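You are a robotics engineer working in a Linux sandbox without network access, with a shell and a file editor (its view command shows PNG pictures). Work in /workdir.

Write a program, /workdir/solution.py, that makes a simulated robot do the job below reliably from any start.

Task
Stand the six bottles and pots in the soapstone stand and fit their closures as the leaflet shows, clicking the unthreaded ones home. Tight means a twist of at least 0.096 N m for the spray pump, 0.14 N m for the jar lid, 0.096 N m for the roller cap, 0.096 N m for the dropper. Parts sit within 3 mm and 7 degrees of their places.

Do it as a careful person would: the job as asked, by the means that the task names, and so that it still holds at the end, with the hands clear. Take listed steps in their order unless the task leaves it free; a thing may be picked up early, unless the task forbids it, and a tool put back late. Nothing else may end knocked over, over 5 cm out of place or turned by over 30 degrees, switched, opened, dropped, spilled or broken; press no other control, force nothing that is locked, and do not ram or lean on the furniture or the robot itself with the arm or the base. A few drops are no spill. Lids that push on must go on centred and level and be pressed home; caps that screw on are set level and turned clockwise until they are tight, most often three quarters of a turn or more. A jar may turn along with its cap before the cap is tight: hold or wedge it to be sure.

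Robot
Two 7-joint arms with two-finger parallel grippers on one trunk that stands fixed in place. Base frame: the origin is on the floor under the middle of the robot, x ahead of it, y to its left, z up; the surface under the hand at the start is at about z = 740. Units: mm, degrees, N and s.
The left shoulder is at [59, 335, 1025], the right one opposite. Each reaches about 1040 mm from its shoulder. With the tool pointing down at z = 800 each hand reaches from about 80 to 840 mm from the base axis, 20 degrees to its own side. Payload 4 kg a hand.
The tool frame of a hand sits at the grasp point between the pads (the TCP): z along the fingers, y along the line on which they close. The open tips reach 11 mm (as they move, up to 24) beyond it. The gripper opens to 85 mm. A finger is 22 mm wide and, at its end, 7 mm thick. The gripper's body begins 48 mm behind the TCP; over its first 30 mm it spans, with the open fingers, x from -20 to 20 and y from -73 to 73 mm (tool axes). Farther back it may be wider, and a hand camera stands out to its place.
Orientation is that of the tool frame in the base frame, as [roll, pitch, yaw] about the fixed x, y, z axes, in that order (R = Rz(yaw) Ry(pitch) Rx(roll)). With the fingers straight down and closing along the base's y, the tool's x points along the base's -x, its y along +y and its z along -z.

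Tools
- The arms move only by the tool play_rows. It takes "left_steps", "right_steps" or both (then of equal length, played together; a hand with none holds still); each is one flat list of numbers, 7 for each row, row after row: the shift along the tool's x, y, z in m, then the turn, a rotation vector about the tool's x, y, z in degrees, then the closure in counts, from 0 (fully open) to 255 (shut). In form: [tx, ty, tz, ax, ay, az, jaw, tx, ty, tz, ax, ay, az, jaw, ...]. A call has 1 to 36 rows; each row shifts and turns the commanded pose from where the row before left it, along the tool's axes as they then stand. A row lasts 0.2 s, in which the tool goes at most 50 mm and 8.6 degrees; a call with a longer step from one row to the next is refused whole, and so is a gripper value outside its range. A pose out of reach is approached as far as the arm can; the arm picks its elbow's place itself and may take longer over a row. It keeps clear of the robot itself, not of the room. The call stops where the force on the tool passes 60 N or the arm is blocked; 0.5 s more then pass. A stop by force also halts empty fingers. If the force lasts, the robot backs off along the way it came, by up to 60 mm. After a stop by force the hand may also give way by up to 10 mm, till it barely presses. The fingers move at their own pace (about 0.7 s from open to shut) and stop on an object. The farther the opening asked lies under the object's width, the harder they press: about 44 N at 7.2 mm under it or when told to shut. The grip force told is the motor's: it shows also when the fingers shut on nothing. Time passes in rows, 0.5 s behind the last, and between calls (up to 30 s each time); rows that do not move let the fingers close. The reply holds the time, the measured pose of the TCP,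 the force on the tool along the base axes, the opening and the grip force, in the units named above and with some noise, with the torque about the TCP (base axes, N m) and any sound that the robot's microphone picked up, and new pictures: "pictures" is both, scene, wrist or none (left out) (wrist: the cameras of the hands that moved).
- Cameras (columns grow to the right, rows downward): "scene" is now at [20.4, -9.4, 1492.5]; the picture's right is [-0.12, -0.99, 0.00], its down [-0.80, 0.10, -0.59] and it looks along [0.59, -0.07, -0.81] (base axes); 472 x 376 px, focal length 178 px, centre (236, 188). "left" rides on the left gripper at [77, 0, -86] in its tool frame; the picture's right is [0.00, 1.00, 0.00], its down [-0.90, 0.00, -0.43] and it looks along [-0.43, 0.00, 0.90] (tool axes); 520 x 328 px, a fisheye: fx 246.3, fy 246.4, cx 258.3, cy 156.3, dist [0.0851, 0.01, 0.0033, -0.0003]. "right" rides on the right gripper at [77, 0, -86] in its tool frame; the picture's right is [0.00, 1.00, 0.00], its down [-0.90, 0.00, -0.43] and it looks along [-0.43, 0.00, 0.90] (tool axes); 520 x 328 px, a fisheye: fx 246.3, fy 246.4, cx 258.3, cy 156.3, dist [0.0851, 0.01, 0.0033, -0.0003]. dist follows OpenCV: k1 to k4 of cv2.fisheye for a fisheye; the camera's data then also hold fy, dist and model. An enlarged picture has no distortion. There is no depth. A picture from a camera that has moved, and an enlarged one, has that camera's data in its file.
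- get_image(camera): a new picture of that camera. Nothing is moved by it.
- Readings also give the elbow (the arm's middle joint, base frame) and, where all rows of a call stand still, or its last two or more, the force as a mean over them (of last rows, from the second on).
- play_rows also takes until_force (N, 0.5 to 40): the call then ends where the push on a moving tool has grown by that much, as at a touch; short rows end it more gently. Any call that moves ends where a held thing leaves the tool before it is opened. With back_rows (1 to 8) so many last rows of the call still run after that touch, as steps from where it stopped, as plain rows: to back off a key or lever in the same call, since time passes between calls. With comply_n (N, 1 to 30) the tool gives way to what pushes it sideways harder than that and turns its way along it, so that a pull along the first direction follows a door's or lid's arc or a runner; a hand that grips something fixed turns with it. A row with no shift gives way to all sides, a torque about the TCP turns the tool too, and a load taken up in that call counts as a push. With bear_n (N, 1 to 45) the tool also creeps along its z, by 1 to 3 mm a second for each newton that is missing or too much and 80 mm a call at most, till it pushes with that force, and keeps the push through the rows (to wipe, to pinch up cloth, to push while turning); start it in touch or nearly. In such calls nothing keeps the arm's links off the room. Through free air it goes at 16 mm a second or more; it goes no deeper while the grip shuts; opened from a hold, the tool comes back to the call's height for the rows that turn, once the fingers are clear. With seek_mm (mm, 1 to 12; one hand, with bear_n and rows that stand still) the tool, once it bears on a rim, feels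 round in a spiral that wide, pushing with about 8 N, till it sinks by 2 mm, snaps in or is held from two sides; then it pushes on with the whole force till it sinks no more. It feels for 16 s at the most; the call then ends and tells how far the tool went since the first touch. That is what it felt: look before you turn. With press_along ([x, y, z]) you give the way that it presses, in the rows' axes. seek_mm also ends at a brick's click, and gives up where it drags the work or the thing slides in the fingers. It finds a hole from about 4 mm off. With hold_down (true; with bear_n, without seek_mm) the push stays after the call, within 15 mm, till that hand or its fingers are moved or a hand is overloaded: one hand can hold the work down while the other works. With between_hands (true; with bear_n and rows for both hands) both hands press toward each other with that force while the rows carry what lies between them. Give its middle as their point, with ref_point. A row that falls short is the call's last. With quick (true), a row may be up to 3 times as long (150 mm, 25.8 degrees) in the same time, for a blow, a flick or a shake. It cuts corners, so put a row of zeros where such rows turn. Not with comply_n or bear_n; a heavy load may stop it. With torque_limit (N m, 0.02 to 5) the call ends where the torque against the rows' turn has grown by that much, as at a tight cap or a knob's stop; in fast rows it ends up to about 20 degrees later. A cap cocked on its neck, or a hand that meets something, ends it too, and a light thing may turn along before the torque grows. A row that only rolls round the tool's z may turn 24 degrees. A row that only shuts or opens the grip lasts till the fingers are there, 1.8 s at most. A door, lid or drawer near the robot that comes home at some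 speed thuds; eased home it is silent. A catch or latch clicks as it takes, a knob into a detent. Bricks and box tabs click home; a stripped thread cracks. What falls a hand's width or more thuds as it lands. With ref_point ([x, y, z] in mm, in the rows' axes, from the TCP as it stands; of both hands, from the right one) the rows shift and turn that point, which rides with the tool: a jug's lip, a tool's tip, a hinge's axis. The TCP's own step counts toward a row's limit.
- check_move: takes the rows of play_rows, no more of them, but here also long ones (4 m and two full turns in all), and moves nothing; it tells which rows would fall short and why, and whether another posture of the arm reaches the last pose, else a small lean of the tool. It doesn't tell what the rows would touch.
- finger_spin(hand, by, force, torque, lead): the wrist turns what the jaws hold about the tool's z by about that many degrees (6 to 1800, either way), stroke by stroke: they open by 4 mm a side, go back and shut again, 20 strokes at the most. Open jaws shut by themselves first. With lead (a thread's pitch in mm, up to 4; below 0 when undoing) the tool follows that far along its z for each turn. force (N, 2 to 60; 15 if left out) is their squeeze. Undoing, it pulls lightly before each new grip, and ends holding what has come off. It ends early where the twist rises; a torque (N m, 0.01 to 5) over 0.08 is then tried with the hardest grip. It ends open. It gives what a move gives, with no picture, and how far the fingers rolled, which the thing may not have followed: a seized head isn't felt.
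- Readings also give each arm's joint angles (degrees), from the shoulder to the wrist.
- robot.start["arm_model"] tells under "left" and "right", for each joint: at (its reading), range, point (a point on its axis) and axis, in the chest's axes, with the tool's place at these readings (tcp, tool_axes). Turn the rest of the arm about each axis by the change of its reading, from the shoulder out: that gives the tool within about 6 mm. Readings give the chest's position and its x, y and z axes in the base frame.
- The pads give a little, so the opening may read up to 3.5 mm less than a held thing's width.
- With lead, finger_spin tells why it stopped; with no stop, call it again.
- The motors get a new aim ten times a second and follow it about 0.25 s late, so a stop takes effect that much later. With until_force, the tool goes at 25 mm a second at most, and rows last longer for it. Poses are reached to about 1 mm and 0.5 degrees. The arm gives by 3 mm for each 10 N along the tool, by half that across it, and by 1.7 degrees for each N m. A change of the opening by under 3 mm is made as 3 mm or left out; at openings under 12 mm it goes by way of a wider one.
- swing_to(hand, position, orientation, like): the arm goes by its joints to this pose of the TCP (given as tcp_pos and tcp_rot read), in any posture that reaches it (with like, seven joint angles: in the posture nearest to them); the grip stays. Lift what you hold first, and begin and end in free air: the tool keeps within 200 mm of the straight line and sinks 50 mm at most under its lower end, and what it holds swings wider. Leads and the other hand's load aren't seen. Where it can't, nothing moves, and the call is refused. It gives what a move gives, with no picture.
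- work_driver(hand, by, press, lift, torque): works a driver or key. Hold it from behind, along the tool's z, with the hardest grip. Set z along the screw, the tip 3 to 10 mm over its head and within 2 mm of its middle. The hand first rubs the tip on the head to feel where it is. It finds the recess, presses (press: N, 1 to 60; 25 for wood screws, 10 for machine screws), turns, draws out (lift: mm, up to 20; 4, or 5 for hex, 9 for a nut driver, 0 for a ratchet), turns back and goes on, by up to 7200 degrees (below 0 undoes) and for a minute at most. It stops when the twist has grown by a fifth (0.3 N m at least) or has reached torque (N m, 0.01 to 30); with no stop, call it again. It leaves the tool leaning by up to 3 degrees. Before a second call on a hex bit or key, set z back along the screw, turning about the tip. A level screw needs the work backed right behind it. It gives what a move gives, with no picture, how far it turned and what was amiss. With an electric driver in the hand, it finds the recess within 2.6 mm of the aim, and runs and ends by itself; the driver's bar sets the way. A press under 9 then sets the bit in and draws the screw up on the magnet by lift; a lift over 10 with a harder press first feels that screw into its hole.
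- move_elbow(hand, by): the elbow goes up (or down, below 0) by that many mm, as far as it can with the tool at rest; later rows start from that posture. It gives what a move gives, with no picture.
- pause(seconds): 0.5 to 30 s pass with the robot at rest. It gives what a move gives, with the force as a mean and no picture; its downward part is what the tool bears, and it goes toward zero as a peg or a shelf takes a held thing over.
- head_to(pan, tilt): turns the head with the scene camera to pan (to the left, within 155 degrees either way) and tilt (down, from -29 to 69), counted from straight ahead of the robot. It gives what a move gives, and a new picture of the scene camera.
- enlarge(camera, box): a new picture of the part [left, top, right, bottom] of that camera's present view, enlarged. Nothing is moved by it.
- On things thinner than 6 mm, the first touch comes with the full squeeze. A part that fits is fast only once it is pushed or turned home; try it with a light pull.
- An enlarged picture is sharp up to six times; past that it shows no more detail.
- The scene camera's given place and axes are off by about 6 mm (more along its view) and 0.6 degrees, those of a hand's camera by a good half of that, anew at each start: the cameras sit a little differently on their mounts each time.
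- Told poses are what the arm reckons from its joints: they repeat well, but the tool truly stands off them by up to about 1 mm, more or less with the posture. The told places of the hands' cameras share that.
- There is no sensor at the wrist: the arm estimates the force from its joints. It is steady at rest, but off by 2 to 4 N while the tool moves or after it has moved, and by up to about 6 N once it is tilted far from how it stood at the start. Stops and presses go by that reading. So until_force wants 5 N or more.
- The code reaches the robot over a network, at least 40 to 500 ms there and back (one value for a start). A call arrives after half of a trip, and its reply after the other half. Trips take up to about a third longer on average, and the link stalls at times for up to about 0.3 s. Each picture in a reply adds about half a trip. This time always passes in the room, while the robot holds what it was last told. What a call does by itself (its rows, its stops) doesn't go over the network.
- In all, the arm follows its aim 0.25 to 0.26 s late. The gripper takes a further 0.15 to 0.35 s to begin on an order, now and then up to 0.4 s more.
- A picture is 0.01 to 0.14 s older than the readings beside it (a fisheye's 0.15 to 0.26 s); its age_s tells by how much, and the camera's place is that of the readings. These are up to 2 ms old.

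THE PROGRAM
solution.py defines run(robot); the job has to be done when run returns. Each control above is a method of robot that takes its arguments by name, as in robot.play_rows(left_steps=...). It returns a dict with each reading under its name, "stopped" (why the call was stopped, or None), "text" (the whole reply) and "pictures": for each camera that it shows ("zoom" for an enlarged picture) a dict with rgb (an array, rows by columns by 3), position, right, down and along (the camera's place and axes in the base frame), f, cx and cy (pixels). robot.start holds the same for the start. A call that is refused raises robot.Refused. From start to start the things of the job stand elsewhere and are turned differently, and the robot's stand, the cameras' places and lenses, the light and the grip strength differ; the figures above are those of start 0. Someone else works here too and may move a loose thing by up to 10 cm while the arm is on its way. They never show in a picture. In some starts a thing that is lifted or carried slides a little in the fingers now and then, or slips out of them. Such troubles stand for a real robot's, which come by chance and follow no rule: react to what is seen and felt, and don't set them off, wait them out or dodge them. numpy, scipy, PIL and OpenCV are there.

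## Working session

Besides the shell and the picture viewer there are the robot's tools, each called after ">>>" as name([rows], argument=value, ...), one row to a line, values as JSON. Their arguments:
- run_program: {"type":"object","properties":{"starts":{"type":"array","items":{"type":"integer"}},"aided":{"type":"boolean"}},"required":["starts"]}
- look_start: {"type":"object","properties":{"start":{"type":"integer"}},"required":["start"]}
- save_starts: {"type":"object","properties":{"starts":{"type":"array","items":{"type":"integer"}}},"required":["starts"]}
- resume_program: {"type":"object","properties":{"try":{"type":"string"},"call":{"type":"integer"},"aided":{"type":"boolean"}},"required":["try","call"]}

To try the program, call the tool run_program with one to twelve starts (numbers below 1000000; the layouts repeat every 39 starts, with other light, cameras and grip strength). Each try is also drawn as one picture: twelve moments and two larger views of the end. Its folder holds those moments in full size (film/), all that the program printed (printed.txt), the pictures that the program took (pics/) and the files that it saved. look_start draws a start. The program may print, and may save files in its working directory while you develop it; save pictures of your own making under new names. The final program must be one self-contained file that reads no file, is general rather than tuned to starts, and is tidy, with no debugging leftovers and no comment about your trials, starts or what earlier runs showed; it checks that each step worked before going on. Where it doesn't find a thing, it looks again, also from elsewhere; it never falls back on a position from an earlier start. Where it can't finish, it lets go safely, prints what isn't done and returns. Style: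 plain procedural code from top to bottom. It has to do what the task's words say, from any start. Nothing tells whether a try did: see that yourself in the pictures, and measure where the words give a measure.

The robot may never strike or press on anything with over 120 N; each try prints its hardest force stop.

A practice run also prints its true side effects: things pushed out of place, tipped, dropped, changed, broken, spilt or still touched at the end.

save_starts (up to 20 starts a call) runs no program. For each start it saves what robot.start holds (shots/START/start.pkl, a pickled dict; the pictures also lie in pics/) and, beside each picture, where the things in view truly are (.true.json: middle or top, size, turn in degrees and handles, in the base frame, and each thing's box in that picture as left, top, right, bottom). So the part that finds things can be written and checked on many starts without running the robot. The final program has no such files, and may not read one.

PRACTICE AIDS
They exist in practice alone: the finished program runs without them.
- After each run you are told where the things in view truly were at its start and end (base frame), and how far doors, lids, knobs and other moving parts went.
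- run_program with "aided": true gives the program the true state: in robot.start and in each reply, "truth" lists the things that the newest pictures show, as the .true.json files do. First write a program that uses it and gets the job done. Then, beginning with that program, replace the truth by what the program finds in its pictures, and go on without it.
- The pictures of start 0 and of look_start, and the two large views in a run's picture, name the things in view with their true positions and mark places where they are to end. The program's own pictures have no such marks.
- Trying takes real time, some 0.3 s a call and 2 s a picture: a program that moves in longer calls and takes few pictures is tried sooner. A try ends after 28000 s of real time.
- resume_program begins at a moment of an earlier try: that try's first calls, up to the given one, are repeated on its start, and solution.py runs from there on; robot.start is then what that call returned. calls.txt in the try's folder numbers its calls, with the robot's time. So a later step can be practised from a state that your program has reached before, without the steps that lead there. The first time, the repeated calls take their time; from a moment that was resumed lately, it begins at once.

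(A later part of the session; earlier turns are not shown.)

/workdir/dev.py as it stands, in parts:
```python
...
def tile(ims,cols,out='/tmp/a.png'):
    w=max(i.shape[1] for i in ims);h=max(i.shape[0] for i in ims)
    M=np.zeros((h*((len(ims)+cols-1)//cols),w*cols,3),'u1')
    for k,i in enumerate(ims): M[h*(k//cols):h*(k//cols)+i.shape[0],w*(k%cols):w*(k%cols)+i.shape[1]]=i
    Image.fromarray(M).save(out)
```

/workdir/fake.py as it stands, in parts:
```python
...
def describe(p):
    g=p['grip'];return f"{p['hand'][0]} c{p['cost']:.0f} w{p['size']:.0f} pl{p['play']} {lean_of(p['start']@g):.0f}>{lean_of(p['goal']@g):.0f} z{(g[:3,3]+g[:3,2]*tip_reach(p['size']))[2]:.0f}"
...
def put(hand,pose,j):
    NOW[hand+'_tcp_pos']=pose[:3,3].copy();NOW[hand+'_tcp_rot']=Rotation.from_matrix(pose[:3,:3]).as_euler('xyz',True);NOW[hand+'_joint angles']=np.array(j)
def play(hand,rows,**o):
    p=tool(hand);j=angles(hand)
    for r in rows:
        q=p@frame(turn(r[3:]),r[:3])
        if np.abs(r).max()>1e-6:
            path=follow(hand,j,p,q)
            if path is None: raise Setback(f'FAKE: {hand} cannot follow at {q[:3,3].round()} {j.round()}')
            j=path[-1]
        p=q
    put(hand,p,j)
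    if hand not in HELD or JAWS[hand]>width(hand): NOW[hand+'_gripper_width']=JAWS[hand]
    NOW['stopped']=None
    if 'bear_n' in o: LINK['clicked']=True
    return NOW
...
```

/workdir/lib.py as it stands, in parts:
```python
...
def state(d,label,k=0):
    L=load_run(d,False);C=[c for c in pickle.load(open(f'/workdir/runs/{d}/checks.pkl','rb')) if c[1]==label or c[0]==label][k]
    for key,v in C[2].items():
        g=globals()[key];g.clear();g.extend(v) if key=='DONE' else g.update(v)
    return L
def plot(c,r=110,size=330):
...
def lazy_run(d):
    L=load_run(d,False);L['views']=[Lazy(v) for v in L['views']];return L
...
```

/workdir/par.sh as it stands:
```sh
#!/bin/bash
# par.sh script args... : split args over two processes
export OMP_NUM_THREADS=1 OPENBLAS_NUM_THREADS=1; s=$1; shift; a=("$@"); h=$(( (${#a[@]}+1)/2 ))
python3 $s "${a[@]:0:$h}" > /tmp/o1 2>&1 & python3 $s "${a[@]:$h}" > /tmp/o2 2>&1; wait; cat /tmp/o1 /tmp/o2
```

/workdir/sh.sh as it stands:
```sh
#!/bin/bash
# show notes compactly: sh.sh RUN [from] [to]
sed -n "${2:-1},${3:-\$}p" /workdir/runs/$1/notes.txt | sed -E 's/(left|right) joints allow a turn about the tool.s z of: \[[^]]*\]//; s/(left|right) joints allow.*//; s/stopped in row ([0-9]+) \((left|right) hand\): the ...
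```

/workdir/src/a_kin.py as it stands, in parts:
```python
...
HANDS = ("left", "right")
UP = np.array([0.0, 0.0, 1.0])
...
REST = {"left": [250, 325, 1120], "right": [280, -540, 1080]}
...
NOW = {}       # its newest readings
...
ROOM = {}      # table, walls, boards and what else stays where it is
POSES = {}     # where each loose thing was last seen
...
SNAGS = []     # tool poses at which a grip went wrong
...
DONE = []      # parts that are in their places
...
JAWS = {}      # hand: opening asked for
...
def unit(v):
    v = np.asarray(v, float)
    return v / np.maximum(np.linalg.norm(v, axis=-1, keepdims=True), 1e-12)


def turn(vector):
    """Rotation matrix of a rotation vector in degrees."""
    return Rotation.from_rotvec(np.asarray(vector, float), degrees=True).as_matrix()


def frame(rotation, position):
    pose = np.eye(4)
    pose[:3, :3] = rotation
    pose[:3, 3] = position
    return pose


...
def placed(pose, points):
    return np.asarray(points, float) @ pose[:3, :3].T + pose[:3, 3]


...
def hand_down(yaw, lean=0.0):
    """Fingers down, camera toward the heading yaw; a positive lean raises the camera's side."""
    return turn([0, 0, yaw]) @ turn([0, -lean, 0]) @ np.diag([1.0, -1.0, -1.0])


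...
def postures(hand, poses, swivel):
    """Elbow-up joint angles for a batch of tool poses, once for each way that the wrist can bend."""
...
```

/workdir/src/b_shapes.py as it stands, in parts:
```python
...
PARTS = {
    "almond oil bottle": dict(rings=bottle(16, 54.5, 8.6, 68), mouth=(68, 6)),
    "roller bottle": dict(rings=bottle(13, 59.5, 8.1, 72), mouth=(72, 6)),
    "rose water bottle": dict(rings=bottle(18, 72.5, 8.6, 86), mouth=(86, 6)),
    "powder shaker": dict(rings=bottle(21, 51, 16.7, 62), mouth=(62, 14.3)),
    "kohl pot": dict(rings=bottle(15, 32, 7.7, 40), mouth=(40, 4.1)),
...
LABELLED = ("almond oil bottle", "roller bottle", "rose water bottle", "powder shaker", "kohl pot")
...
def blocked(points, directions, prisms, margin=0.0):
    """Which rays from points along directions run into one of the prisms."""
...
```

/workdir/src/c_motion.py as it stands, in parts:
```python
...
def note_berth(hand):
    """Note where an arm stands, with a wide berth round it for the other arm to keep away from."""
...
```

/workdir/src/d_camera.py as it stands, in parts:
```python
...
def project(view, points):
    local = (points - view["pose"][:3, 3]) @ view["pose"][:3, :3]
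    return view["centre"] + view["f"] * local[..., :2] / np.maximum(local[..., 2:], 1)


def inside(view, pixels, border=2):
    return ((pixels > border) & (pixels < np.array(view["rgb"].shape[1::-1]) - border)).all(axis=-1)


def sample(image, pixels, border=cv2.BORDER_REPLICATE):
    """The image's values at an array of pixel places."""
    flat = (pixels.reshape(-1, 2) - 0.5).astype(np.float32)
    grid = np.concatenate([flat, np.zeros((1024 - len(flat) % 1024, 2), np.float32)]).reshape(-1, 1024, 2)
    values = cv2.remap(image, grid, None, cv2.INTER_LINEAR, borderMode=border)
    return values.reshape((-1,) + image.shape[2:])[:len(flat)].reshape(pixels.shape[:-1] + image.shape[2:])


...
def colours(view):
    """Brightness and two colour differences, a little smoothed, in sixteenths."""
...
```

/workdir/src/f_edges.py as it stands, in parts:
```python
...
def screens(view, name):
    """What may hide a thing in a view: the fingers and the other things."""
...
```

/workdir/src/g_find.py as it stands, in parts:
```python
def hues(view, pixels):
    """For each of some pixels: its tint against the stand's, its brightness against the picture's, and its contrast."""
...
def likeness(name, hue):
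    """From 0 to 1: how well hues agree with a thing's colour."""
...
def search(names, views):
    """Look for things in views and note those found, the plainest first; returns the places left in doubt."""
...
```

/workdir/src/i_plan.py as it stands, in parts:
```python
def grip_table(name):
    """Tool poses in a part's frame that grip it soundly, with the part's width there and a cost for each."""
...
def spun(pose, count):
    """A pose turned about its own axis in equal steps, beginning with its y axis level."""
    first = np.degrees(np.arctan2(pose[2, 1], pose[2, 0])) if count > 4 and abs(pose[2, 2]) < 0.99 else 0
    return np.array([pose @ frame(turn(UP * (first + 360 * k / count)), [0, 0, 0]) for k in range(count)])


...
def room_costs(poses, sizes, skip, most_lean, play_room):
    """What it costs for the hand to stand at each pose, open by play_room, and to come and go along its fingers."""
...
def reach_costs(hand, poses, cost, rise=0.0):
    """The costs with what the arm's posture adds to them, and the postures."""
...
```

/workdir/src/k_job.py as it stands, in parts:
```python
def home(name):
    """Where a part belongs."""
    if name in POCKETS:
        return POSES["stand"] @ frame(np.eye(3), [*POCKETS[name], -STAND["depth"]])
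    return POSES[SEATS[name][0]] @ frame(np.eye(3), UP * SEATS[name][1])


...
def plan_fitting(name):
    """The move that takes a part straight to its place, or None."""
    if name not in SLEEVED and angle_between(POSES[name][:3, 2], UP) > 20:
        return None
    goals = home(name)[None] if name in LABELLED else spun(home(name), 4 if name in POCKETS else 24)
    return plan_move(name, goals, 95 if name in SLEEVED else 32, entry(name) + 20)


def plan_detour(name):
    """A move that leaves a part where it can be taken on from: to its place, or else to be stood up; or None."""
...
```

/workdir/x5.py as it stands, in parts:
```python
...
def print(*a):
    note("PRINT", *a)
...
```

View /tmp/a.png

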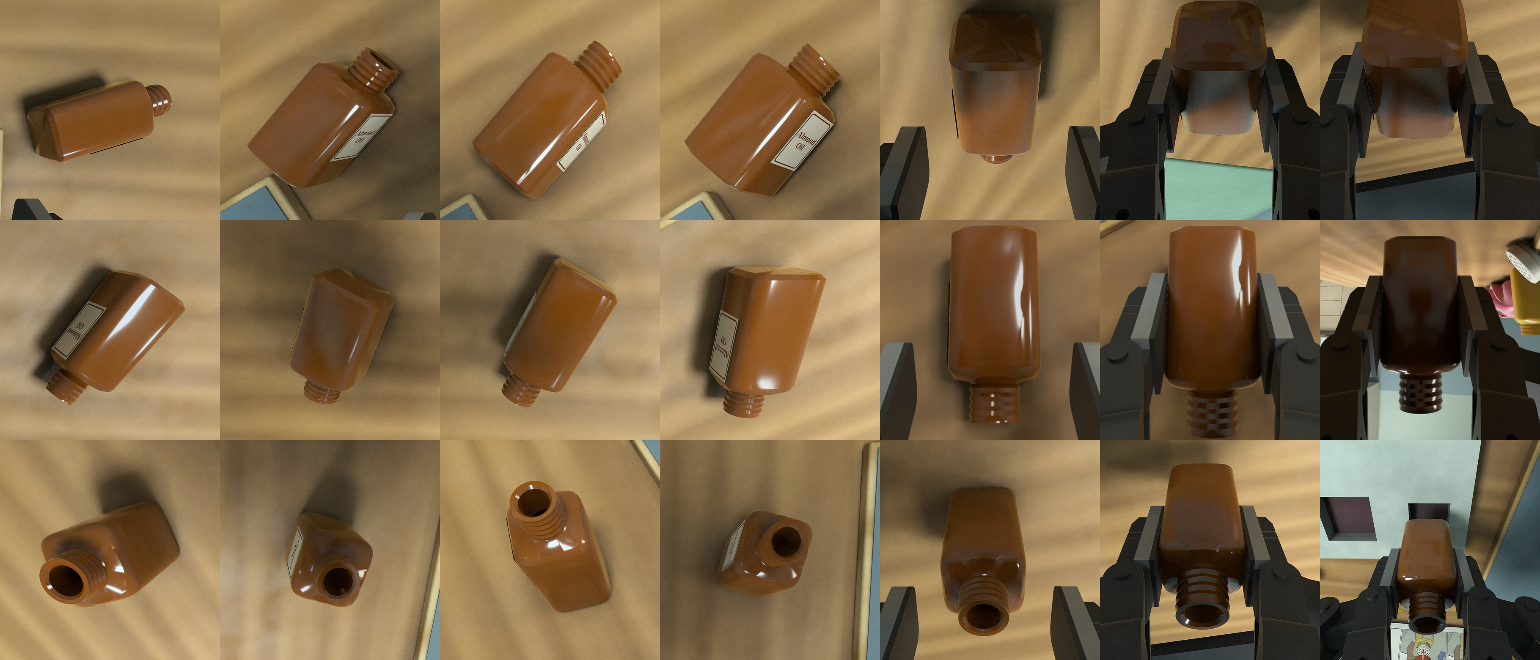

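```bash
cd /workdir && cat > t62.py <<'E'
exec(open('lib.py').read())
import re
def inspections(d,names,what='inspect',count=4):
    L=lazy_run(d);V=L['views']
    for l in open(f'runs/{d}/notes.txt'):
        m=re.match(r'(\d+) \S+ v(\d+) '+what+r' (.*?) (-?\d\.\d+) (.*)',l)
        if m and m[3] in names:
            k=int(m[2]);W=V[k-count:k];POSES.clear();POSES.update(W[-1]['poses']);DONE[:]=W[-1]['done']
            yield m[3],float(m[4]),W,(V[k]['poses'].get(m[3]) if k<len(V) else L['POSES'].get(m[3])),k
def parts(name,pose,views):
    half, top = PARTS[name]["radius"], PARTS[name]["rings"][2, 0]
    patch = np.stack(np.broadcast_arrays(np.linspace(-0.5, 0.5, 30) * half, -half, np.linspace(0.56, 0.86, 20)[:, None] * top), axis=-1)
    points = placed(pose, patch).reshape(-1, 3);out=[]
    for view in views:
        eye, pixels = view["pose"][:3, 3], project(view, points);view['rgb']
        shown = inside(view, pixels) & ~blocked(points, eye - points, screens(view, name))
        facing = max(0, -pose[:3, 1] @ unit(eye - points.mean(axis=0)) - 0.15) * (shown.mean() > 0.8)
        grey = np.log(sample(colours(view), pixels)[:, 0].reshape(20, 30) / np.float32(16) + 10)
        strokes = np.abs(grey - cv2.blur(grey, (7, 1))) > 0.05
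        out.append((facing,strokes.mean(),likeness("label", hues(view, pixels)).mean()))
    out=np.array(out);w=out[:,0].sum()
    return w,*(out[:,0]@out[:,1:]/max(w,1e-6))
if sys.argv[0]=='t62.py':
  R=[]
  for s in sys.argv[1:]:
    for name,sc,W,pose,k in inspections(f'021_start{s}',LABELLED):
        if pose is None or pose[2,2]<.9: continue
        P=[parts(name,pose@frame(turn(UP*a),[0,0,0]),W) for a in (0,90,180,270)]
        print(s,name[:6],' | '.join('%.2f %.2f %.2f'%p for p in P))
E
./par.sh t62.py 0 3 4 5 8 12 15 20 22 23 24 25 | sort -k2,2 -k1,1n
```

```text
0 almond 0.34 0.27 0.58 | 0.33 0.00 0.00 | 0.00 0.00 0.00 | 0.37 0.02 0.05
3 almond 0.34 0.26 0.45 | 0.28 0.00 0.00 | 0.36 0.00 0.00 | 0.00 0.00 0.00
4 almond 0.25 0.27 0.57 | 0.45 0.00 0.00 | 0.61 0.00 0.00 | 0.06 0.00 0.00
5 almond 0.31 0.27 0.82 | 0.14 0.00 0.00 | 0.25 0.06 0.05 | 0.30 0.04 0.03
8 almond 0.16 0.29 0.55 | 0.51 0.01 0.00 | 0.06 0.14 0.04 | 0.27 0.07 0.08
12 almond 0.31 0.25 0.74 | 0.38 0.00 0.09 | 0.24 0.00 0.00 | 0.34 0.00 0.00
15 almond 0.11 0.26 0.50 | 0.23 0.00 0.00 | 0.30 0.01 0.08 | 0.01 0.00 0.06
20 almond 0.05 0.26 0.94 | 0.37 0.02 0.03 | 0.46 0.00 0.00 | 0.23 0.03 0.01
22 almond 0.00 0.00 0.00 | 0.00 0.00 0.00 | 0.33 0.00 0.00 | 0.31 0.00 0.00
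23 almond 0.31 0.27 0.39 | 0.32 0.02 0.00 | 0.04 0.24 0.10 | 0.32 0.00 0.08
24 almond 0.31 0.26 0.72 | 0.20 0.00 0.04 | 0.29 0.00 0.02 | 0.17 0.00 0.00
25 almond 0.32 0.27 0.37 | 0.32 0.00 0.00 | 0.32 0.00 0.00 | 0.32 0.00 0.00
0 kohl p 0.19 0.55 0.63 | 0.30 0.00 0.00 | 0.29 0.00 0.00 | 0.20 0.01 0.00
3 kohl p 0.08 0.49 0.83 | 0.40 0.01 0.00 | 0.65 0.00 0.00 | 0.34 0.00 0.00
3 kohl p 0.27 0.55 0.69 | 0.24 0.00 0.00 | 0.59 0.00 0.00 | 0.27 0.00 0.00
4 kohl p 0.32 0.54 0.61 | 0.29 0.26 0.16 | 0.00 0.00 0.00 | 0.33 0.30 0.05
5 kohl p 0.16 0.55 0.88 | 0.36 0.05 0.02 | 0.43 0.00 0.00 | 0.33 0.02 0.00
8 kohl p 0.30 0.56 0.69 | 0.10 0.00 0.00 | 0.68 0.00 0.00 | 0.40 0.01 0.00
12 kohl p 0.07 0.56 0.83 | 0.32 0.01 0.00 | 0.65 0.00 0.00 | 0.14 0.00 0.00
15 kohl p 0.35 0.55 0.60 | 0.43 0.01 0.00 | 0.35 0.01 0.00 | 0.43 0.05 0.00
20 kohl p 0.21 0.53 0.92 | 0.46 0.10 0.00 | 0.37 0.09 0.00 | 0.02 0.10 0.45
22 kohl p 0.47 0.55 0.47 | 0.39 0.05 0.00 | 0.66 0.02 0.00 | 0.21 0.03 0.00
23 kohl p 0.34 0.53 0.87 | 0.32 0.00 0.00 | 0.32 0.00 0.02 | 0.52 0.00 0.06
24 kohl p 0.31 0.53 0.90 | 0.30 0.00 0.00 | 0.50 0.00 0.00 | 0.17 0.03 0.00
25 kohl p 0.32 0.54 0.49 | 0.32 0.00 0.00 | 0.31 0.02 0.00 | 0.47 0.00 0.00
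0 powder 0.29 0.43 0.40 | 0.11 0.00 0.00 | 0.39 0.00 0.00 | 0.59 0.00 0.00
3 powder 0.28 0.40 0.55 | 0.59 0.00 0.00 | 0.17 0.00 0.00 | 0.30 0.00 0.00
4 powder 0.24 0.39 0.52 | 0.17 0.00 0.00 | 0.21 0.00 0.00 | 0.22 0.00 0.00
5 powder 0.22 0.43 0.23 | 0.23 0.00 0.00 | 0.25 0.00 0.00 | 0.34 0.00 0.00
8 powder 0.29 0.46 0.52 | 0.29 0.00 0.00 | 0.06 0.00 0.00 | 0.30 0.00 0.00
12 powder 0.21 0.36 0.56 | 0.39 0.00 0.00 | 0.26 0.00 0.00 | 0.30 0.00 0.00
15 powder 0.10 0.39 0.85 | 0.27 0.00 0.00 | 0.28 0.00 0.00 | 0.44 0.00 0.00
20 powder 0.28 0.44 0.86 | 0.05 0.00 0.00 | 0.27 0.00 0.00 | 0.49 0.00 0.00
22 powder 0.24 0.42 0.60 | 0.31 0.00 0.00 | 0.47 0.00 0.00 | 0.06 0.00 0.00
23 powder 0.28 0.40 0.07 | 0.19 0.00 0.00 | 0.27 0.00 0.00 | 0.40 0.00 0.00
24 powder 0.51 0.37 0.41 | 0.43 0.00 0.00 | 0.18 0.00 0.00 | 0.25 0.00 0.00
25 powder 0.29 0.44 0.59 | 0.30 0.00 0.00 | 0.29 0.00 0.00 | 0.07 0.00 0.00
0 roller 0.27 0.53 0.26 | 0.22 0.00 0.00 | 0.52 0.00 0.00 | 0.05 0.00 0.00
3 roller 0.33 0.59 0.70 | 0.21 0.00 0.00 | 0.15 0.00 0.00 | 0.33 0.00 0.00
4 roller 0.31 0.51 0.39 | 0.32 0.00 0.00 | 0.24 0.00 0.00 | 0.18 0.00 0.00
5 roller 0.35 0.53 0.76 | 0.03 0.00 0.00 | 0.31 0.00 0.00 | 0.36 0.00 0.00
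8 roller 0.30 0.48 0.62 | 0.17 0.00 0.00 | 0.45 0.00 0.00 | 0.32 0.00 0.00
12 roller 0.50 0.54 0.40 | 0.10 0.00 0.00 | 0.35 0.00 0.00 | 0.11 0.01 0.00
15 roller 0.51 0.54 0.38 | 0.35 0.01 0.00 | 0.00 0.00 0.00 | 0.11 0.00 0.00
20 roller 0.47 0.47 0.66 | 0.16 0.01 0.00 | 0.30 0.00 0.00 | 0.30 0.00 0.00
20 roller 0.48 0.51 0.65 | 0.33 0.01 0.00 | 0.19 0.00 0.00 | 0.35 0.00 0.00
22 roller 0.52 0.59 0.53 | 0.00 0.00 0.00 | 0.33 0.00 0.00 | 0.49 0.02 0.00
23 roller 0.26 0.52 0.30 | 0.32 0.00 0.00 | 0.40 0.01 0.00 | 0.05 0.00 0.00
24 roller 0.35 0.52 0.48 | 0.00 0.00 0.00 | 0.33 0.00 0.00 | 0.34 0.00 0.00
25 roller 0.21 0.54 0.60 | 0.36 0.00 0.00 | 0.00 0.00 0.00 | 0.46 0.00 0.00
0 rose w 0.00 0.00 0.00 | 0.30 0.00 0.00 | 0.37 0.00 0.00 | 0.24 0.00 0.00
3 rose w 0.49 0.31 0.42 | 0.28 0.01 0.00 | 0.28 0.00 0.00 | 0.13 0.00 0.00
4 rose w 0.12 0.26 0.36 | 0.24 0.00 0.00 | 0.03 0.00 0.00 | 0.25 0.00 0.00
5 rose w 0.31 0.30 0.47 | 0.19 0.00 0.00 | 0.45 0.00 0.00 | 0.32 0.00 0.00
8 rose w 0.06 0.25 0.62 | 0.27 0.00 0.00 | 0.07 0.00 0.00 | 0.29 0.00 0.00
12 rose w 0.42 0.29 0.62 | 0.14 0.00 0.00 | 0.46 0.00 0.00 | 0.30 0.02 0.01
15 rose w 0.24 0.27 0.35 | 0.17 0.00 0.00 | 0.09 0.01 0.00 | 0.32 0.00 0.00
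20 rose w 0.28 0.24 0.40 | 0.29 0.00 0.00 | 0.30 0.00 0.00 | 0.31 0.00 0.00
22 rose w 0.00 0.00 0.00 | 0.05 0.00 0.00 | 0.24 0.00 0.00 | 0.41 0.00 0.00
23 rose w 0.24 0.31 0.53 | 0.28 0.01 0.00 | 0.11 0.00 0.00 | 0.26 0.00 0.00
24 rose w 0.33 0.28 0.44 | 0.33 0.00 0.00 | 0.04 0.00 0.00 | 0.30 0.00 0.00
25 rose w 0.25 0.29 0.31 | 0.07 0.00 0.00 | 0.26 0.00 0.00 | 0.10 0.00 0.00
```

```bash
cd /workdir && W=170 ./sh.sh 021_start20 | grep -E "nozzle|roller bottle" | head -40; python3 - <<'E'
exec(open('lib.py').read())
L=lazy_run('021_start20');V=L['views']
state('021_start20','begin spray nozzle')
print(ROOM['leaflet'][:3,3],ROOM['high'],POSES['spray nozzle'][:3,2:])
S=[v for v in V if v['tag']=='spray nozzle'][:3]
ims=[plot(POSES['spray nozzle'][:3,3])]+[cv2.resize(v['rgb'],(330,330)) for v in S]
L=lazy_run('021_start4');V=L['views']
state('021_start4','begin kohl stick')
S=[v for v in V if v['tag']=='kohl stick'][:3]
im2=[plot(POSES['kohl stick'][:3,3])]+[cv2.resize(v['rgb'],(330,330)) for v in S]
Image.fromarray(np.vstack([np.hstack(ims),np.hstack(im2)])).save('/tmp/a.png')
E
W=170 ./sh.sh 021_start4 | grep -E "kohl stick" | head -30
```

```text
293 406s v122 inspect roller bottle 0.58 <[482. 269.4 739.9] t0.1> (0.58 0.58)
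293 406s v122 plan roller bottle l c1.5 w26 pl13 pick10 put10 tipz18 None
299 418s v123 last look roller bottle 0.53 [-0.79 0.32 0.01] [-0.11 0.14 -0.07]
301 422s v123 grip roller bottle 26.00 26.00 18.20 (1.80 -1.00 0.90)
304 424s v124 hold roller bottle 0.44 0.44 [0.75 -0.04 0.91] [-0.06 -0.44 -0.02] 26.00
308 432s v125 hold roller bottle 0.35 0.35 [1.41 0.07 1.13] [0.01 0.59 0.02] 26.00
308 432s v125 seat roller bottle (0.85 0.26) [1.28 -0.19 0.08] [0. 0. 0.]
313 439s v126 hold roller bottle 0.33 0.33 [0.47 -0.08 -0.38] [-0.05 2.15 -0. ] 26.00
313 439s v126 seat roller bottle (0.81 0.18) [0.29 0.08 0.06] [0. 0. -0.02]
318 446s v127 hold roller bottle 0.34 0.34 [-0.05 -0.09 -0.17] [-0.05 0.66 0.01] 26.00
318 446s v127 seat roller bottle (0.85 0.22) [-0.01 0.12 0.05] [-0. 0. -0.02]
323 452s v127 SETBACK roller bottle the roller bottle does not go in
323 452s v127 PRINT Setback: the roller bottle does not go in.
329 462s v128 hold roller bottle 0.31 0.31 [-0.81 -0.02 -0.44] [-0.01 -0.53 -0.01] 26.00
346 482s v132 inspect roller bottle 0.64 <[482.2 268. 740.4] t0.2> (0.63 0.64)
346 482s v132 plan roller bottle l c1.3 w26 pl13 pick10 put10 tipz18 None
352 490s v133 last look roller bottle 0.51 [-0.13 0.06 0. ] [-0.08 0.09 0. ]
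354 495s v133 grip roller bottle 26.00 26.00 17.80 (1.30 -0.60 0.80)
357 498s v134 hold roller bottle 0.41 0.41 [0.16 -0.05 0.12] [-0.21 -0. -0.05] 26.00
361 505s v135 hold roller bottle 0.41 0.41 [1.01 -0.38 0.48] [-0.27 0.53 -0.06] 26.00
361 505s v135 seat roller bottle (0.84 0.26) [0.02 -0.02 0.09] [0. 0. 0.05]
366 513s v136 hold roller bottle 0.31 0.31 [0.76 -0.08 1.03] [-0.07 -1.29 -0.02] 26.00
366 513s v136 seat roller bottle (0.82 0.21) [-0.1 0.13 0.06] [0. 0. -0.]
381 534s v139 seated roller bottle 0.73 (1.66 -0.47 0.25) 1.06
381 534s v139 TRUE roller bottle (671.00 -72.00 786.00) (750.00 822.00) 0 seat 0.00
651 1018s v198 inspect spray nozzle 0.60 <[821. 193.7 747.3] t90.0> (0.60 0.60)
651 1018s v198 plan spray nozzle None
651 1018s v198 SETBACK spray nozzle there is no way to grip the spray nozzle
651 1018s v198 PRINT Setback: there is no way to grip the spray nozzle.
666 1036s v202 inspect spray nozzle 0.63 <[820.9 193.1 747.4] t90.0> (0.63 0.63)
666 1036s v202 plan spray nozzle None
666 1036s v202 SETBACK spray nozzle there is no way to grip the spray nozzle
666 1036s v202 PRINT Setback: there is no way to grip the spray nozzle.
683 1060s v206 inspect spray nozzle 0.60 <[820.9 193.2 747.4] t90.0> (0.60 0.60)
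683 1060s v206 plan spray nozzle None
683 1060s v206 SETBACK spray nozzle there is no way to grip the spray nozzle
683 1060s v206 PRINT Setback: there is no way to grip the spray nozzle.
2079 2831s v722 PRINT Not done: spray nozzle, spray cap, roller cap.
[836.02 -63.26 740.07] [1029.39  535.29] [[  1.   820.71]
 [  0.   192.72]
 [  0.   747.53]]
1200 2162s v271 inspect kohl stick 0.65 <[602.9 -352.5 758.7] t93.0> (0.65 0.65)
1200 2162s v271 plan kohl stick r c6.5 w14 pl13 pick17 put20 tipz38
1207 2183s v272 last look kohl stick 0.57 [-0.13 -0.03 0.03] [0.05 -0.05 -0. ]
1209 2187s v272 grip kohl stick 14.40 14.90 40.40 (-1.40 0.80 2.90)
1212 2190s v273 hold kohl stick 0.29 0.29 [0.08 -0.09 -0.08] [0.02 0.05 0.05] 14.90
1224 2211s v274 hold kohl stick 0.46 0.46 [0.07 0.07 0.08] [0.09 0.31 0.25] 14.90
1242 2237s v278 inspect kohl stick 0.64 <[615.4 -370.6 758.8] t93.1> (0.64 0.64)
1242 2237s v278 plan kohl stick r c5.7 w14 pl13 pick17 put20 tipz38
1246 2247s v279 last look kohl stick 0.59 [-0.23 -0.13 0.02] [-0.13 -0.06 0.01]
1248 2252s v279 grip kohl stick 14.40 14.90 40.60 (0.50 0.60 4.10)
1251 2255s v280 hold kohl stick 0.53 0.53 [-0.03 -0.19 -0.08] [-0.04 0.51 -0.11] 14.90
1254 2257s v281 hold kohl stick 0.53 0.53 [0.14 -0.22 -0.01] [-0.03 0.36 -0.09] 14.90
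1270 2281s v285 inspect kohl stick 0.68 <[614.7 -369.9 758.9] t93.2> (0.68 0.68)
1270 2281s v285 plan kohl stick r c4.0 w14 pl13 pick3 put0 tipz32
1274 2291s v286 last look kohl stick 0.58 [-0.05 0.01 -0. ] [0.01 -0.02 0. ]
1276 2296s v286 grip kohl stick 14.40 14.90 40.50 (0.60 2.40 4.90)
1279 2298s v287 hold kohl stick 0.49 0.49 [0.03 0.12 -0.02] [0. 0.36 0.05] 14.90
1282 2301s v288 hold kohl stick 0.45 0.45 [0.49 0.27 0.21] [0. 0.09 0.05] 14.90
1298 2320s v292 inspect kohl stick 0.62 <[596.7 -365.7 759.1] t93.4> (0.62 0.62)
1298 2320s v292 plan kohl stick r c3.8 w14 pl13 pick3 put0 tipz32
1302 2326s v293 last look kohl stick 0.53 [-0.03 0.02 0. ] [-0.12 -0.01 -0.01]
1304 2330s v293 grip kohl stick 14.40 14.90 40.60 (1.40 -0.10 3.50)
1307 2333s v294 hold kohl stick 0.44 0.44 [0.16 0.33 0.02] [0. 0.29 0.03] 14.90
1310 2336s v295 hold kohl stick 0.50 0.50 [-0.05 -0.33 -0.04] [0. 0.41 0.2 ] 14.90
1326 2358s v299 inspect kohl stick 0.61 <[584.4 -352.4 758.8] t93.0> (0.61 0.61)
1326 2358s v299 plan kohl stick r c3.7 w14 pl13 pick3 put0 tipz32
1330 2367s v300 last look kohl stick 0.57 [-0.22 -0.17 0.02] [-0.09 -0.02 -0. ]
1332 2372s v300 grip kohl stick 14.40 14.90 41.20 (-0.10 -1.30 3.20)
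1335 2374s v301 hold kohl stick 0.51 0.51 [0.02 0.36 -0.11] [0. 0.24 0.01] 14.90
1338 2377s v302 hold kohl stick 0.46 0.46 [0.11 -0.17 -0.08] [0. 0.09 0.17] 14.90
```

View /tmp/a.png

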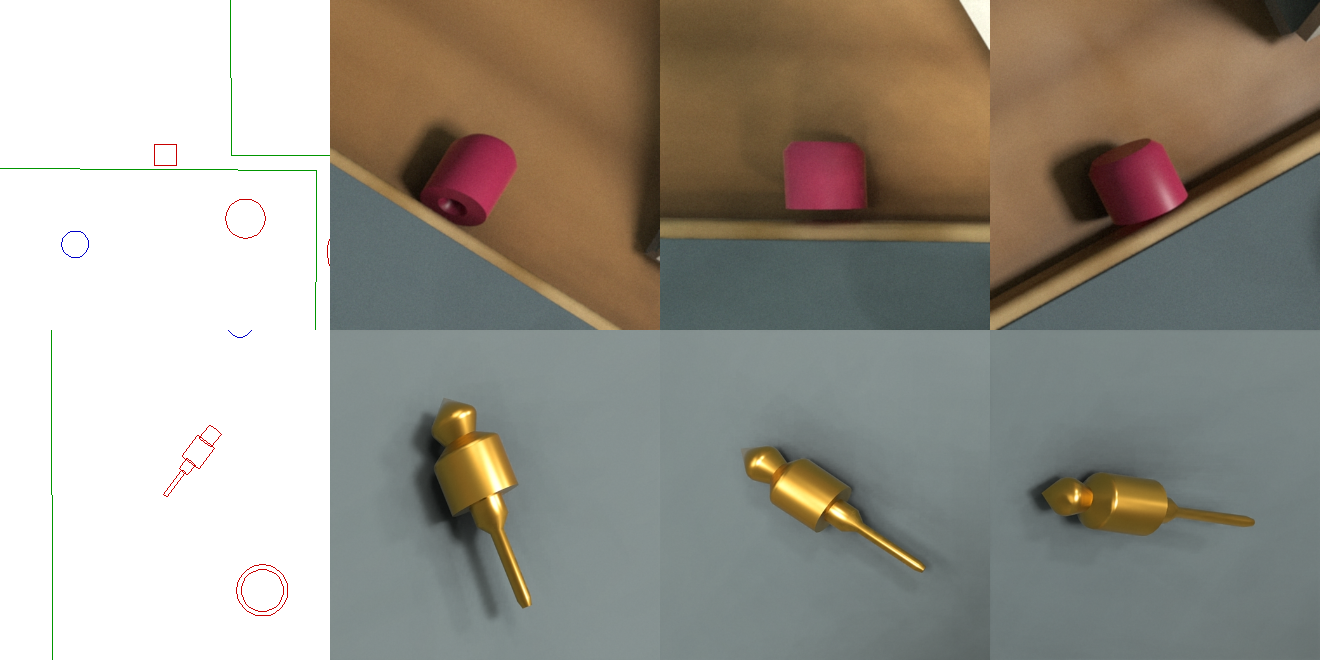

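```bash
cd /workdir && W=170 ./sh.sh 021_start4 | grep -E "(plan|inspect|SETBACK) kohl stick" | tail -8; cat > t63.py <<'E'
exec(open('fake.py').read())
def at(d,label,k=0):
    state(d,label,k);SNAGS.clear();JAWS.update(left=85,right=85)
    for h in HANDS:
        g=frame(hand_down(0,-10),REST[h]);put(h,g,postures(h,g[None],0)[0][0,0]);NOW[h+'_gripper_width']=85;note_berth(h)
def ease(name,pose,goals,most_lean=95,rise=48):
    POSES[name]=pose
    grips, sizes, grip_cost = grip_table(name);starts=spun(pose,24)
    picks=(starts[:,None]@grips).reshape(-1,4,4);puts=(goals[:,None]@grips).reshape(-1,4,4)
    a=room_costs(picks,np.tile(sizes,24),[name],65,13);b=room_costs(puts,np.tile(sizes,len(goals)),[name],most_lean,8)
    tilt=np.degrees(np.arctan2(-grips[:,0,2],-grips[:,2,2])).round()
    f=lambda c:sorted(set(tilt[np.isfinite(c).reshape(-1,len(grips)).any(0)].astype(int).tolist()))
    print('room pick',f(a),'put',f(b))
    for h in HANDS: print(h,'pick',f(reach_costs(h,picks,a)[0]),'put',f(reach_costs(h,puts,b,rise)[0]))
if sys.argv[0]=='t63.py':
    at('021_start4','begin kohl stick',1);n='kohl stick'
    ease(n,POSES[n],spun(home(n),24))
    at('021_start4','begin kohl stick',0)
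    ease(n,POSES[n],spun(home(n),24))
    t=time.time();p=plan_detour(n);print(time.time()-t,describe(p),p['rest'][:3,2:].T)
    ease(n,p['rest'],spun(home(n),24));print(describe(plan_fitting(n)))
E
python3 t63.py
```

```text
1383 2439s v313 inspect kohl stick 0.63 <[614.6 -370.9 758.7] t93.0> (0.63 0.63)
1383 2439s v313 plan kohl stick r c4.6 w14 pl13 pick17 put20 tipz38
1411 2477s v320 inspect kohl stick 0.62 <[614.1 -369.9 758.8] t93.3> (0.62 0.62)
1411 2477s v320 plan kohl stick r c4.6 w14 pl13 pick17 put20 tipz38
1439 2514s v327 inspect kohl stick 0.63 <[614.4 -370.4 758.5] t92.7> (0.63 0.63)
1439 2514s v327 plan kohl stick r c4.6 w14 pl13 pick17 put20 tipz38
1467 2548s v334 inspect kohl stick 0.64 <[614.4 -370.8 759.2] t93.4> (0.64 0.64)
1467 2548s v334 plan kohl stick r c14.9 w14 pl13 pick33 put60 tipz35 None
room pick [-150, -130, -110, -90, -75, 60, 75, 90, 110, 130] put [-90, -75, -60, -50, -40, -30, -20, -10, 0, 10, 20, 30, 40, 50, 60, 75]
left pick [] put [-75, -60, -50, -40, -30, -20, -10, 0, 10, 20, 30, 40, 50, 60, 75]
right pick [-150, -130, -110, -90, -75, 60, 75, 90, 110, 130] put [-75, -60, -50, -40, -30, -20, -10, 0, 10, 20, 30, 40, 50, 60, 75]
room pick [-150, -130, -110, -90, -75, -60, -50, -40, 40, 50, 60, 75, 90, 110, 130] put [-90, -75, -60, -50, -40, -30, -20, -10, 0, 10, 20, 30, 40, 50, 60, 75]
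left pick [-150, -130, 130] put [-75, -60, -50, -40, -30, -20, -10, 0, 10, 20, 30, 40, 50, 60, 75]
right pick [-150, -130, -110, -90, -75, 75, 90, 110, 130] put [-75, -60, -50, -40, -30, -20, -10, 0, 10, 20, 30, 40, 50, 60, 75]
1.1139616966247559 r c4 w14 pl13 3>0 z32 [[   0.5     0.87    0.  ]
 [ 596.97 -366.    757.11]]
room pick [-130, -110, -90, -75, -60, -50, -40, 40, 50, 60, 75, 90, 110, 130] put [-90, -75, -60, -50, -40, -30, -20, -10, 0, 10, 20, 30, 40, 50, 60, 75]
left pick [] put [-75, -60, -50, -40, -30, -20, -10, 0, 10, 20, 30, 40, 50, 60, 75]
right pick [-130, -110, -90, -75, -60, -50, -40, 40, 50, 60, 75, 90, 110, 130] put [-75, -60, -50, -40, -30, -20, -10, 0, 10, 20, 30, 40, 50, 60, 75]
r c14 w14 pl13 30>60 z35
```

```bash
cd /workdir && python3 - <<'E'
import re,glob,collections
import numpy as np
D=collections.defaultdict(list);S=collections.defaultdict(list);C=collections.defaultdict(list)
for d in sorted(glob.glob('runs/021_*')):
    cur=None;s=d.split('start')[1];n=0;clk=[]
    for l in open(d+'/notes.txt'):
        m=re.search(r'CHECKPOINT begin (.*)',l)
        if m: cur=m[1];D[cur].append([s]);stage='a'
        m=re.search(r'v\d+ down \[(.*?)\] \[(.*?)\] \S+ (\w+)',l)
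        if m: D[cur][-1].append(float(m[1].split()[2]))
        if 'upright' in l: stage='P'
        m=re.search(r'  press (\d+) .* (True)',l)
        if m and stage: C[cur].append(f'{stage}{m[1]}');stage=''
        m=re.search(r'screwed (.*) (\S+) (\d+)$',l)
        if m: S[m[1]].append(int(float(m[2])))
for k,v in D.items(): print(k[:12].ljust(12),' '.join(x[0]+':'+'/'.join('%.1f'%y for y in x[1:]) for x in v if len(x)>1))
for k,v in S.items(): print(k,v)
for k,v in C.items(): print(k,v)
E
grep -h -A9 -E "down \[" runs/021_start20/notes.txt | grep -B1 -A3 "roller bottle" | grep down | head; for s in 0 4 8 12; do grep -A28 "CHECKPOINT down inner disc" runs/021_start$s/notes.txt | grep -E "press|heard|TRUE|seated" | cut -d' ' -f4- | sed -E 's/\[ +/[/g; s/ +/ /g' | cut -c1-80 | head -22 | paste - - | column -t -s$'\t' | head -11; done | head -30
```

```text
almond oil b 0:1.2 12:-0.3 15:-0.1 20:-0.3 22:-0.1 23:-0.1 24:0.1 25:0.8 3:-0.2 4:0.0 5:-0.0 8:0.2
roller bottl 0:0.0 12:11.1/0.7 15:8.8/0.8 20:3.8/3.8/3.5 20:3.1/2.3 22:0.8 23:1.2 24:0.4 25:0.8 3:-0.1 4:0.5 5:0.8 8:1.1
rose water b 0:-1.0 12:0.4 15:-0.1 20:-0.6 22:0.5 23:10.8/0.7 24:0.3 25:7.8/-1.3 3:-0.9 4:-0.6 5:-0.6 8:7.8/-0.8
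powder shake 0:1.7 12:8.6/0.6 15:0.1 20:1.2 22:-0.8 23:0.0 24:0.0 25:0.5 3:0.4 4:9.4/-0.7 5:-0.8 8:-0.7
kohl pot     0:-0.4 12:-0.6 15:-0.8 20:-0.6 22:-0.4 23:-0.0 24:-0.3 25:7.8/-0.5 3:0.3 4:-0.2 5:10.3/8.2/-0.4 8:-0.3
cream jar    0:0.1 12:0.1 15:-0.8 20:7.0/0.9 22:0.7 23:-0.6 24:-0.4 25:0.1 3:-1.1 4:9.9/-0.7 5:-0.6 8:-0.1
spray pump   0:5.9 12:5.8 15:5.7 20:5.7 22:7.0 23:6.5 24:3.7 25:5.9 3:6.0 4:6.3 5:5.1 8:6.9
spray nozzle 0:5.1 12:5.2 15:5.6 22:5.8 23:5.4 24:6.0 25:6.1 3:5.8 4:5.0 5:5.9 8:5.2
spray cap    0:3.1 12:2.0 15:1.6 22:1.5 23:2.4 24:2.3 25:1.7 3:1.9 4:2.4 5:1.8 8:5.4
roller ball  0:5.9 12:2.1 15:0.5 20:1.1 22:7.8 23:1.7 24:1.2 25:1.1 3:5.8 4:0.2 5:0.8 8:2.0
roller cap   0:7.5 12:6.8 15:6.8 22:7.1 23:5.8 25:7.3 4:6.3 5:7.0 8:7.0
dropper      0:6.3 12:5.8 15:6.7 20:6.0 22:7.5 23:6.0 24:5.6 25:5.7 3:5.4 4:5.5 5:6.0 8:5.8
inner disc   0:2.0 12:0.6 15:1.2 20:0.5 22:1.3 23:1.0 24:1.1 25:1.0 4:0.9 5:1.1 8:1.5
jar lid      0:5.4 12:5.4 15:4.8 20:5.4 22:4.5 23:6.5 24:5.7 25:5.4 4:5.6 5:5.7 8:5.5
kohl stick   0:0.8 12:2.2 15:0.8 20:1.1 22:1.2 23:1.8 24:1.7 25:2.9 3:1.2 4:0.9 5:1.1 8:1.8
sifter       0:0.6 12:3.3 15:1.2 20:0.9 22:0.7 23:1.1 24:1.4 25:1.2 3:0.7 4:1.2 5:0.9 8:0.7
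shaker cap   0:1.1 12:1.0 15:1.1 20:0.9 22:0.9 23:0.8 24:1.0 25:1.4 3:1.4 4:1.5 5:1.3 8:1.3
spray pump [725, 690, 724, 724, 724, 724, 724, 724, 724, 724, 724, 725]
roller cap [724, 730, 724, 724, 724, 724, 724, 724, 724]
dropper [724, 724, 683, 724, 724, 725, 725, 724, 724, 724, 725, 724]
jar lid [454, 454, 454, 454, 454, 443, 444, 443, 453, 443, 444]
spray nozzle ['a30', 'a30', 'a30', 'a30', 'a30', 'a38', 'a30', 'a45', 'a30', 'a30', 'a22']
spray cap ['a22', 'a15', 'a30', 'a30', 'a30', 'a15', 'a15', 'a22', 'a30', 'a30', 'a30']
roller ball insert ['a45', 'a22', 'a38', 'a22', 'a22', 'a22', 'a30', 'a38', 'a30', 'a30', 'a30', 'a22']
kohl stick ['a22', 'a22', 'a30', 'a30', 'a15', 'a22', 'a22', 'a30', 'a22', 'a30', 'a15', 'a30']
sifter ['a38', 'P38', 'a30', 'a38', 'P30', 'P38', 'a30', 'a22', 'a30', 'a30', 'a30', 'a30']
shaker cap ['a30', 'a22', 'a22', 'a30', 'a30', 'a30', 'a15', 'a22', 'a22', 'a30', 'a30', 'a22']
310 437s v125 down [0.33 0.14 3.78] [2.1 0.3 2.1] 26.00 False
315 444s v126 down [ 1.14 -0.05  3.83] [2.5 0.6 1.4] 26.00 False
321 451s v127 down [ 1.12 -0.44  3.46] [ 5.  -1.1  0.6] 26.00 False
331 465s v128 put down 16.41 [-0.36 -0.36  4.42]
363 511s v135 down [-0.3   0.37  3.07] [-0.4 -0.2  0.9] 26.00 False
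368 517s v136 down [ 0.68 -0.43  2.29] [-0.4 -0.5  1.3] 26.00 False
368 517s v136 CHECKPOINT down roller bottlebash: column: command not found
bash: column: command not found
bash: column: command not found
bash: column: command not found
```

```bash
cd /workdir && grep -A36 "CHECKPOINT down inner disc" runs/021_start0/notes.txt | grep -E "press|heard|TRUE|seated" | cut -d' ' -f4- | sed -E 's/\[ +/[/g; s/ +/ /g' | cut -c1-80; grep -h "TRUE inner" runs/021*/notes.txt | awk '{print $NF}' | tr '\n' ' '; ls pics old | head -30; ls runs | head -30 | tr '\n' ' '
```

```text
 press 9 [0.2 -0.5 -0.1] [-0.1 2.8 10.9] False
 press 15 [0.3 -0.5 -0.2] [-1.1 1.8 14.9] False
 press 22 [0.2 -0.5 -0.2] [0.1 1.4 21.5] False
 press 30 [0.1 -0.4 -0.3] [0.2 1.2 29.5] False
 press 38 [0.3 0. -2.1] [0.8 -0.7 34.7] False
 press 45 [0.2 0. -2.4] [1.4 0. 43.4] False
 press 45 [0.2 0. -2.4] [1.1 0.5 45.1] False
 press 31 [0.3 -0.1 -2.4] [1.5 -0.3 31.7] False
 press 21 [0.4 -0.1 -2.4] [2.6 0.2 21.8] False
 press 12 [0.4 -0.2 -2.3] [3.5 -0.8 13. ] False
 press 5 [0.1 -0.1 -2.2] [2.6 0.4 6.6] False
pressed [0.41 -0.69 -0.22] [2.6 0.4 6.6] 12.00 False
seated inner disc 0.74 (1.40 2.01 0.12) 
 TRUE inner disc (447.00 -90.00 787.00) (780.00 794.00) 0 seat 30.00
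 press 9 [0.2 0.1 -0.1] [-2. -1.2 9. ] False
 press 15 [0.2 0.1 -0.2] [-1.9 -1. 14.1] False
 press 22 [0.2 0. -0.3] [-2.1 -0.7 21.2] False
 press 30 [0.1 0. -0.4] [-2.9 -1.1 30.6] False
 press 38 [0.1 0. -0.4] [-3.4 -2.5 38.1] False
 press 45 [0. -0.1 -0.5] [-3.5 -1. 45. ] False
 press 45 [-0.1 0. -0.5] [-2.1 -1. 44.5] False
 press 31 [0. 0.1 -0.4] [-1.9 0. 31.8] False
 press 21 [0.1 0.1 -0.3] [-1. 0.6 22.4] False
 press 12 [0.2 0.1 -0.2] [-0.4 1. 13.1] False
 press 5 [-0.1 -0.2 -0.1] [-0.3 1. 5.7] False
seated inner disc 0.83 (0.64 0.56 1.20) 
 TRUE inner disc (447.00 -90.00 787.00) (780.00 794.00) 0 seat 30.00
30.00 30.00 30.00 30.00 30.00 30.00 30.00 30.00 30.00 30.00 30.00 30.00 30.00 30.00 30.00 30.00 30.00 30.00 30.00 30.00 30.00 30.00 old:
src_011

pics:
002_start1 004_start0 005_start0 006_start0 007_start14 007_start22 007_start4 008_start0 009_start0 009_start32 010_start0 010_start10 010_start14 010_start18 010_start19 010_start21 010_start27 010_start3 010_start30 010_start33 010_start6 010_start9 011_start27 011_start6 011_start9 012_start9 013_start9 014_start0 014_start1 014_start10 
```

```bash
cd /workdir && ls -d runs/00* ; for d in runs/002_start1 runs/004_start0; do ls $d/pics | grep -c png; done; python3 - <<'E'
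from PIL import Image
import glob
F=sorted(glob.glob('runs/002_start1/pics/*.png'))[:24]
im=Image.new('RGB',(8*160,3*120))
for k,f in enumerate(F): im.paste(Image.open(f).convert('RGB').resize((160,120)),(k%8*160,k//8*120))
im.save('/tmp/a.png');print([f.split('/')[-1][:3] for f in F])
E
```

```text
runs/002_start1
runs/004_start0
runs/005_start0
runs/006_start0
runs/007_start14
runs/007_start22
runs/007_start4
runs/008_start0
runs/009_start0
runs/009_start32
3
12
['000', '000', '000']
```

View /tmp/a.png

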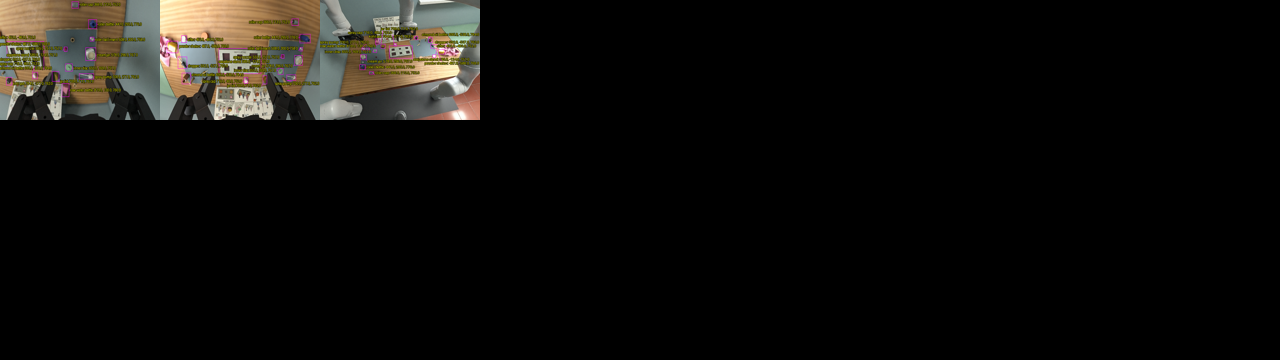

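```bash
cd /workdir && python3 - <<'E'
from PIL import Image
import glob
F=sorted(glob.glob('runs/004_start0/pics/*.png'))[3:]
im=Image.new('RGB',(5*300,2*230))
for k,f in enumerate(F): im.paste(Image.open(f).convert('RGB').resize((300,230)),(k%5*300,k//5*230))
im.save('/tmp/a.png');print([(f.split('/')[-1],Image.open(f).size) for f in F])
E
```

```text
[('004_scene.png', (472, 376)), ('005_zoom.png', (472, 376)), ('006_right.png', (520, 328)), ('007_zoom.png', (520, 520)), ('008_zoom.png', (520, 520)), ('009_zoom.png', (520, 520)), ('010_zoom.png', (520, 520)), ('011_zoom.png', (520, 520)), ('012_zoom.png', (520, 520))]
```

View /tmp/a.png

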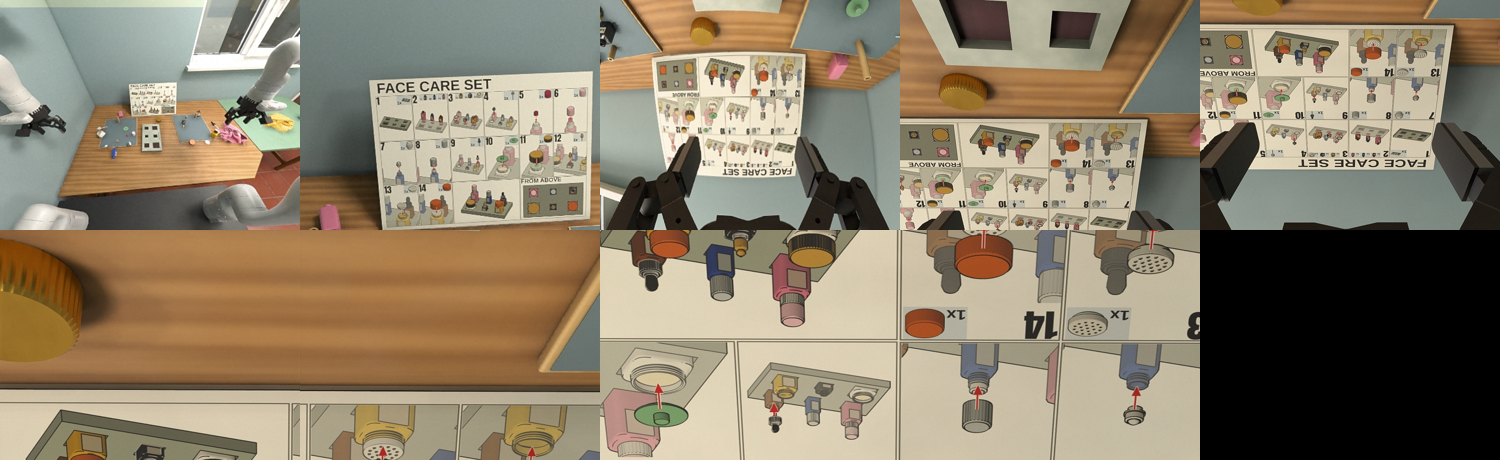

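```bash
cd /workdir && grep -h "fing" runs/021_start0/trace.txt | grep -i "stopped" | cut -c1-420 | sed -E 's/J\[[^]]*\]//' | head -8;  grep -h "fing" runs/021_start*/trace.txt | grep -o "stopped.*" | sed -E 's/[0-9]+\.[0-9]+/N/g; s/[0-9]+/N/g' | cut -c1-150 | sort | uniq -c; grep -h "heard" runs/021*/notes.txt | cut -d' ' -f4- | sed -E 's/[0-9.]+/N/g' | sort | uniq -c
```

```text
     70    heard: snap
```

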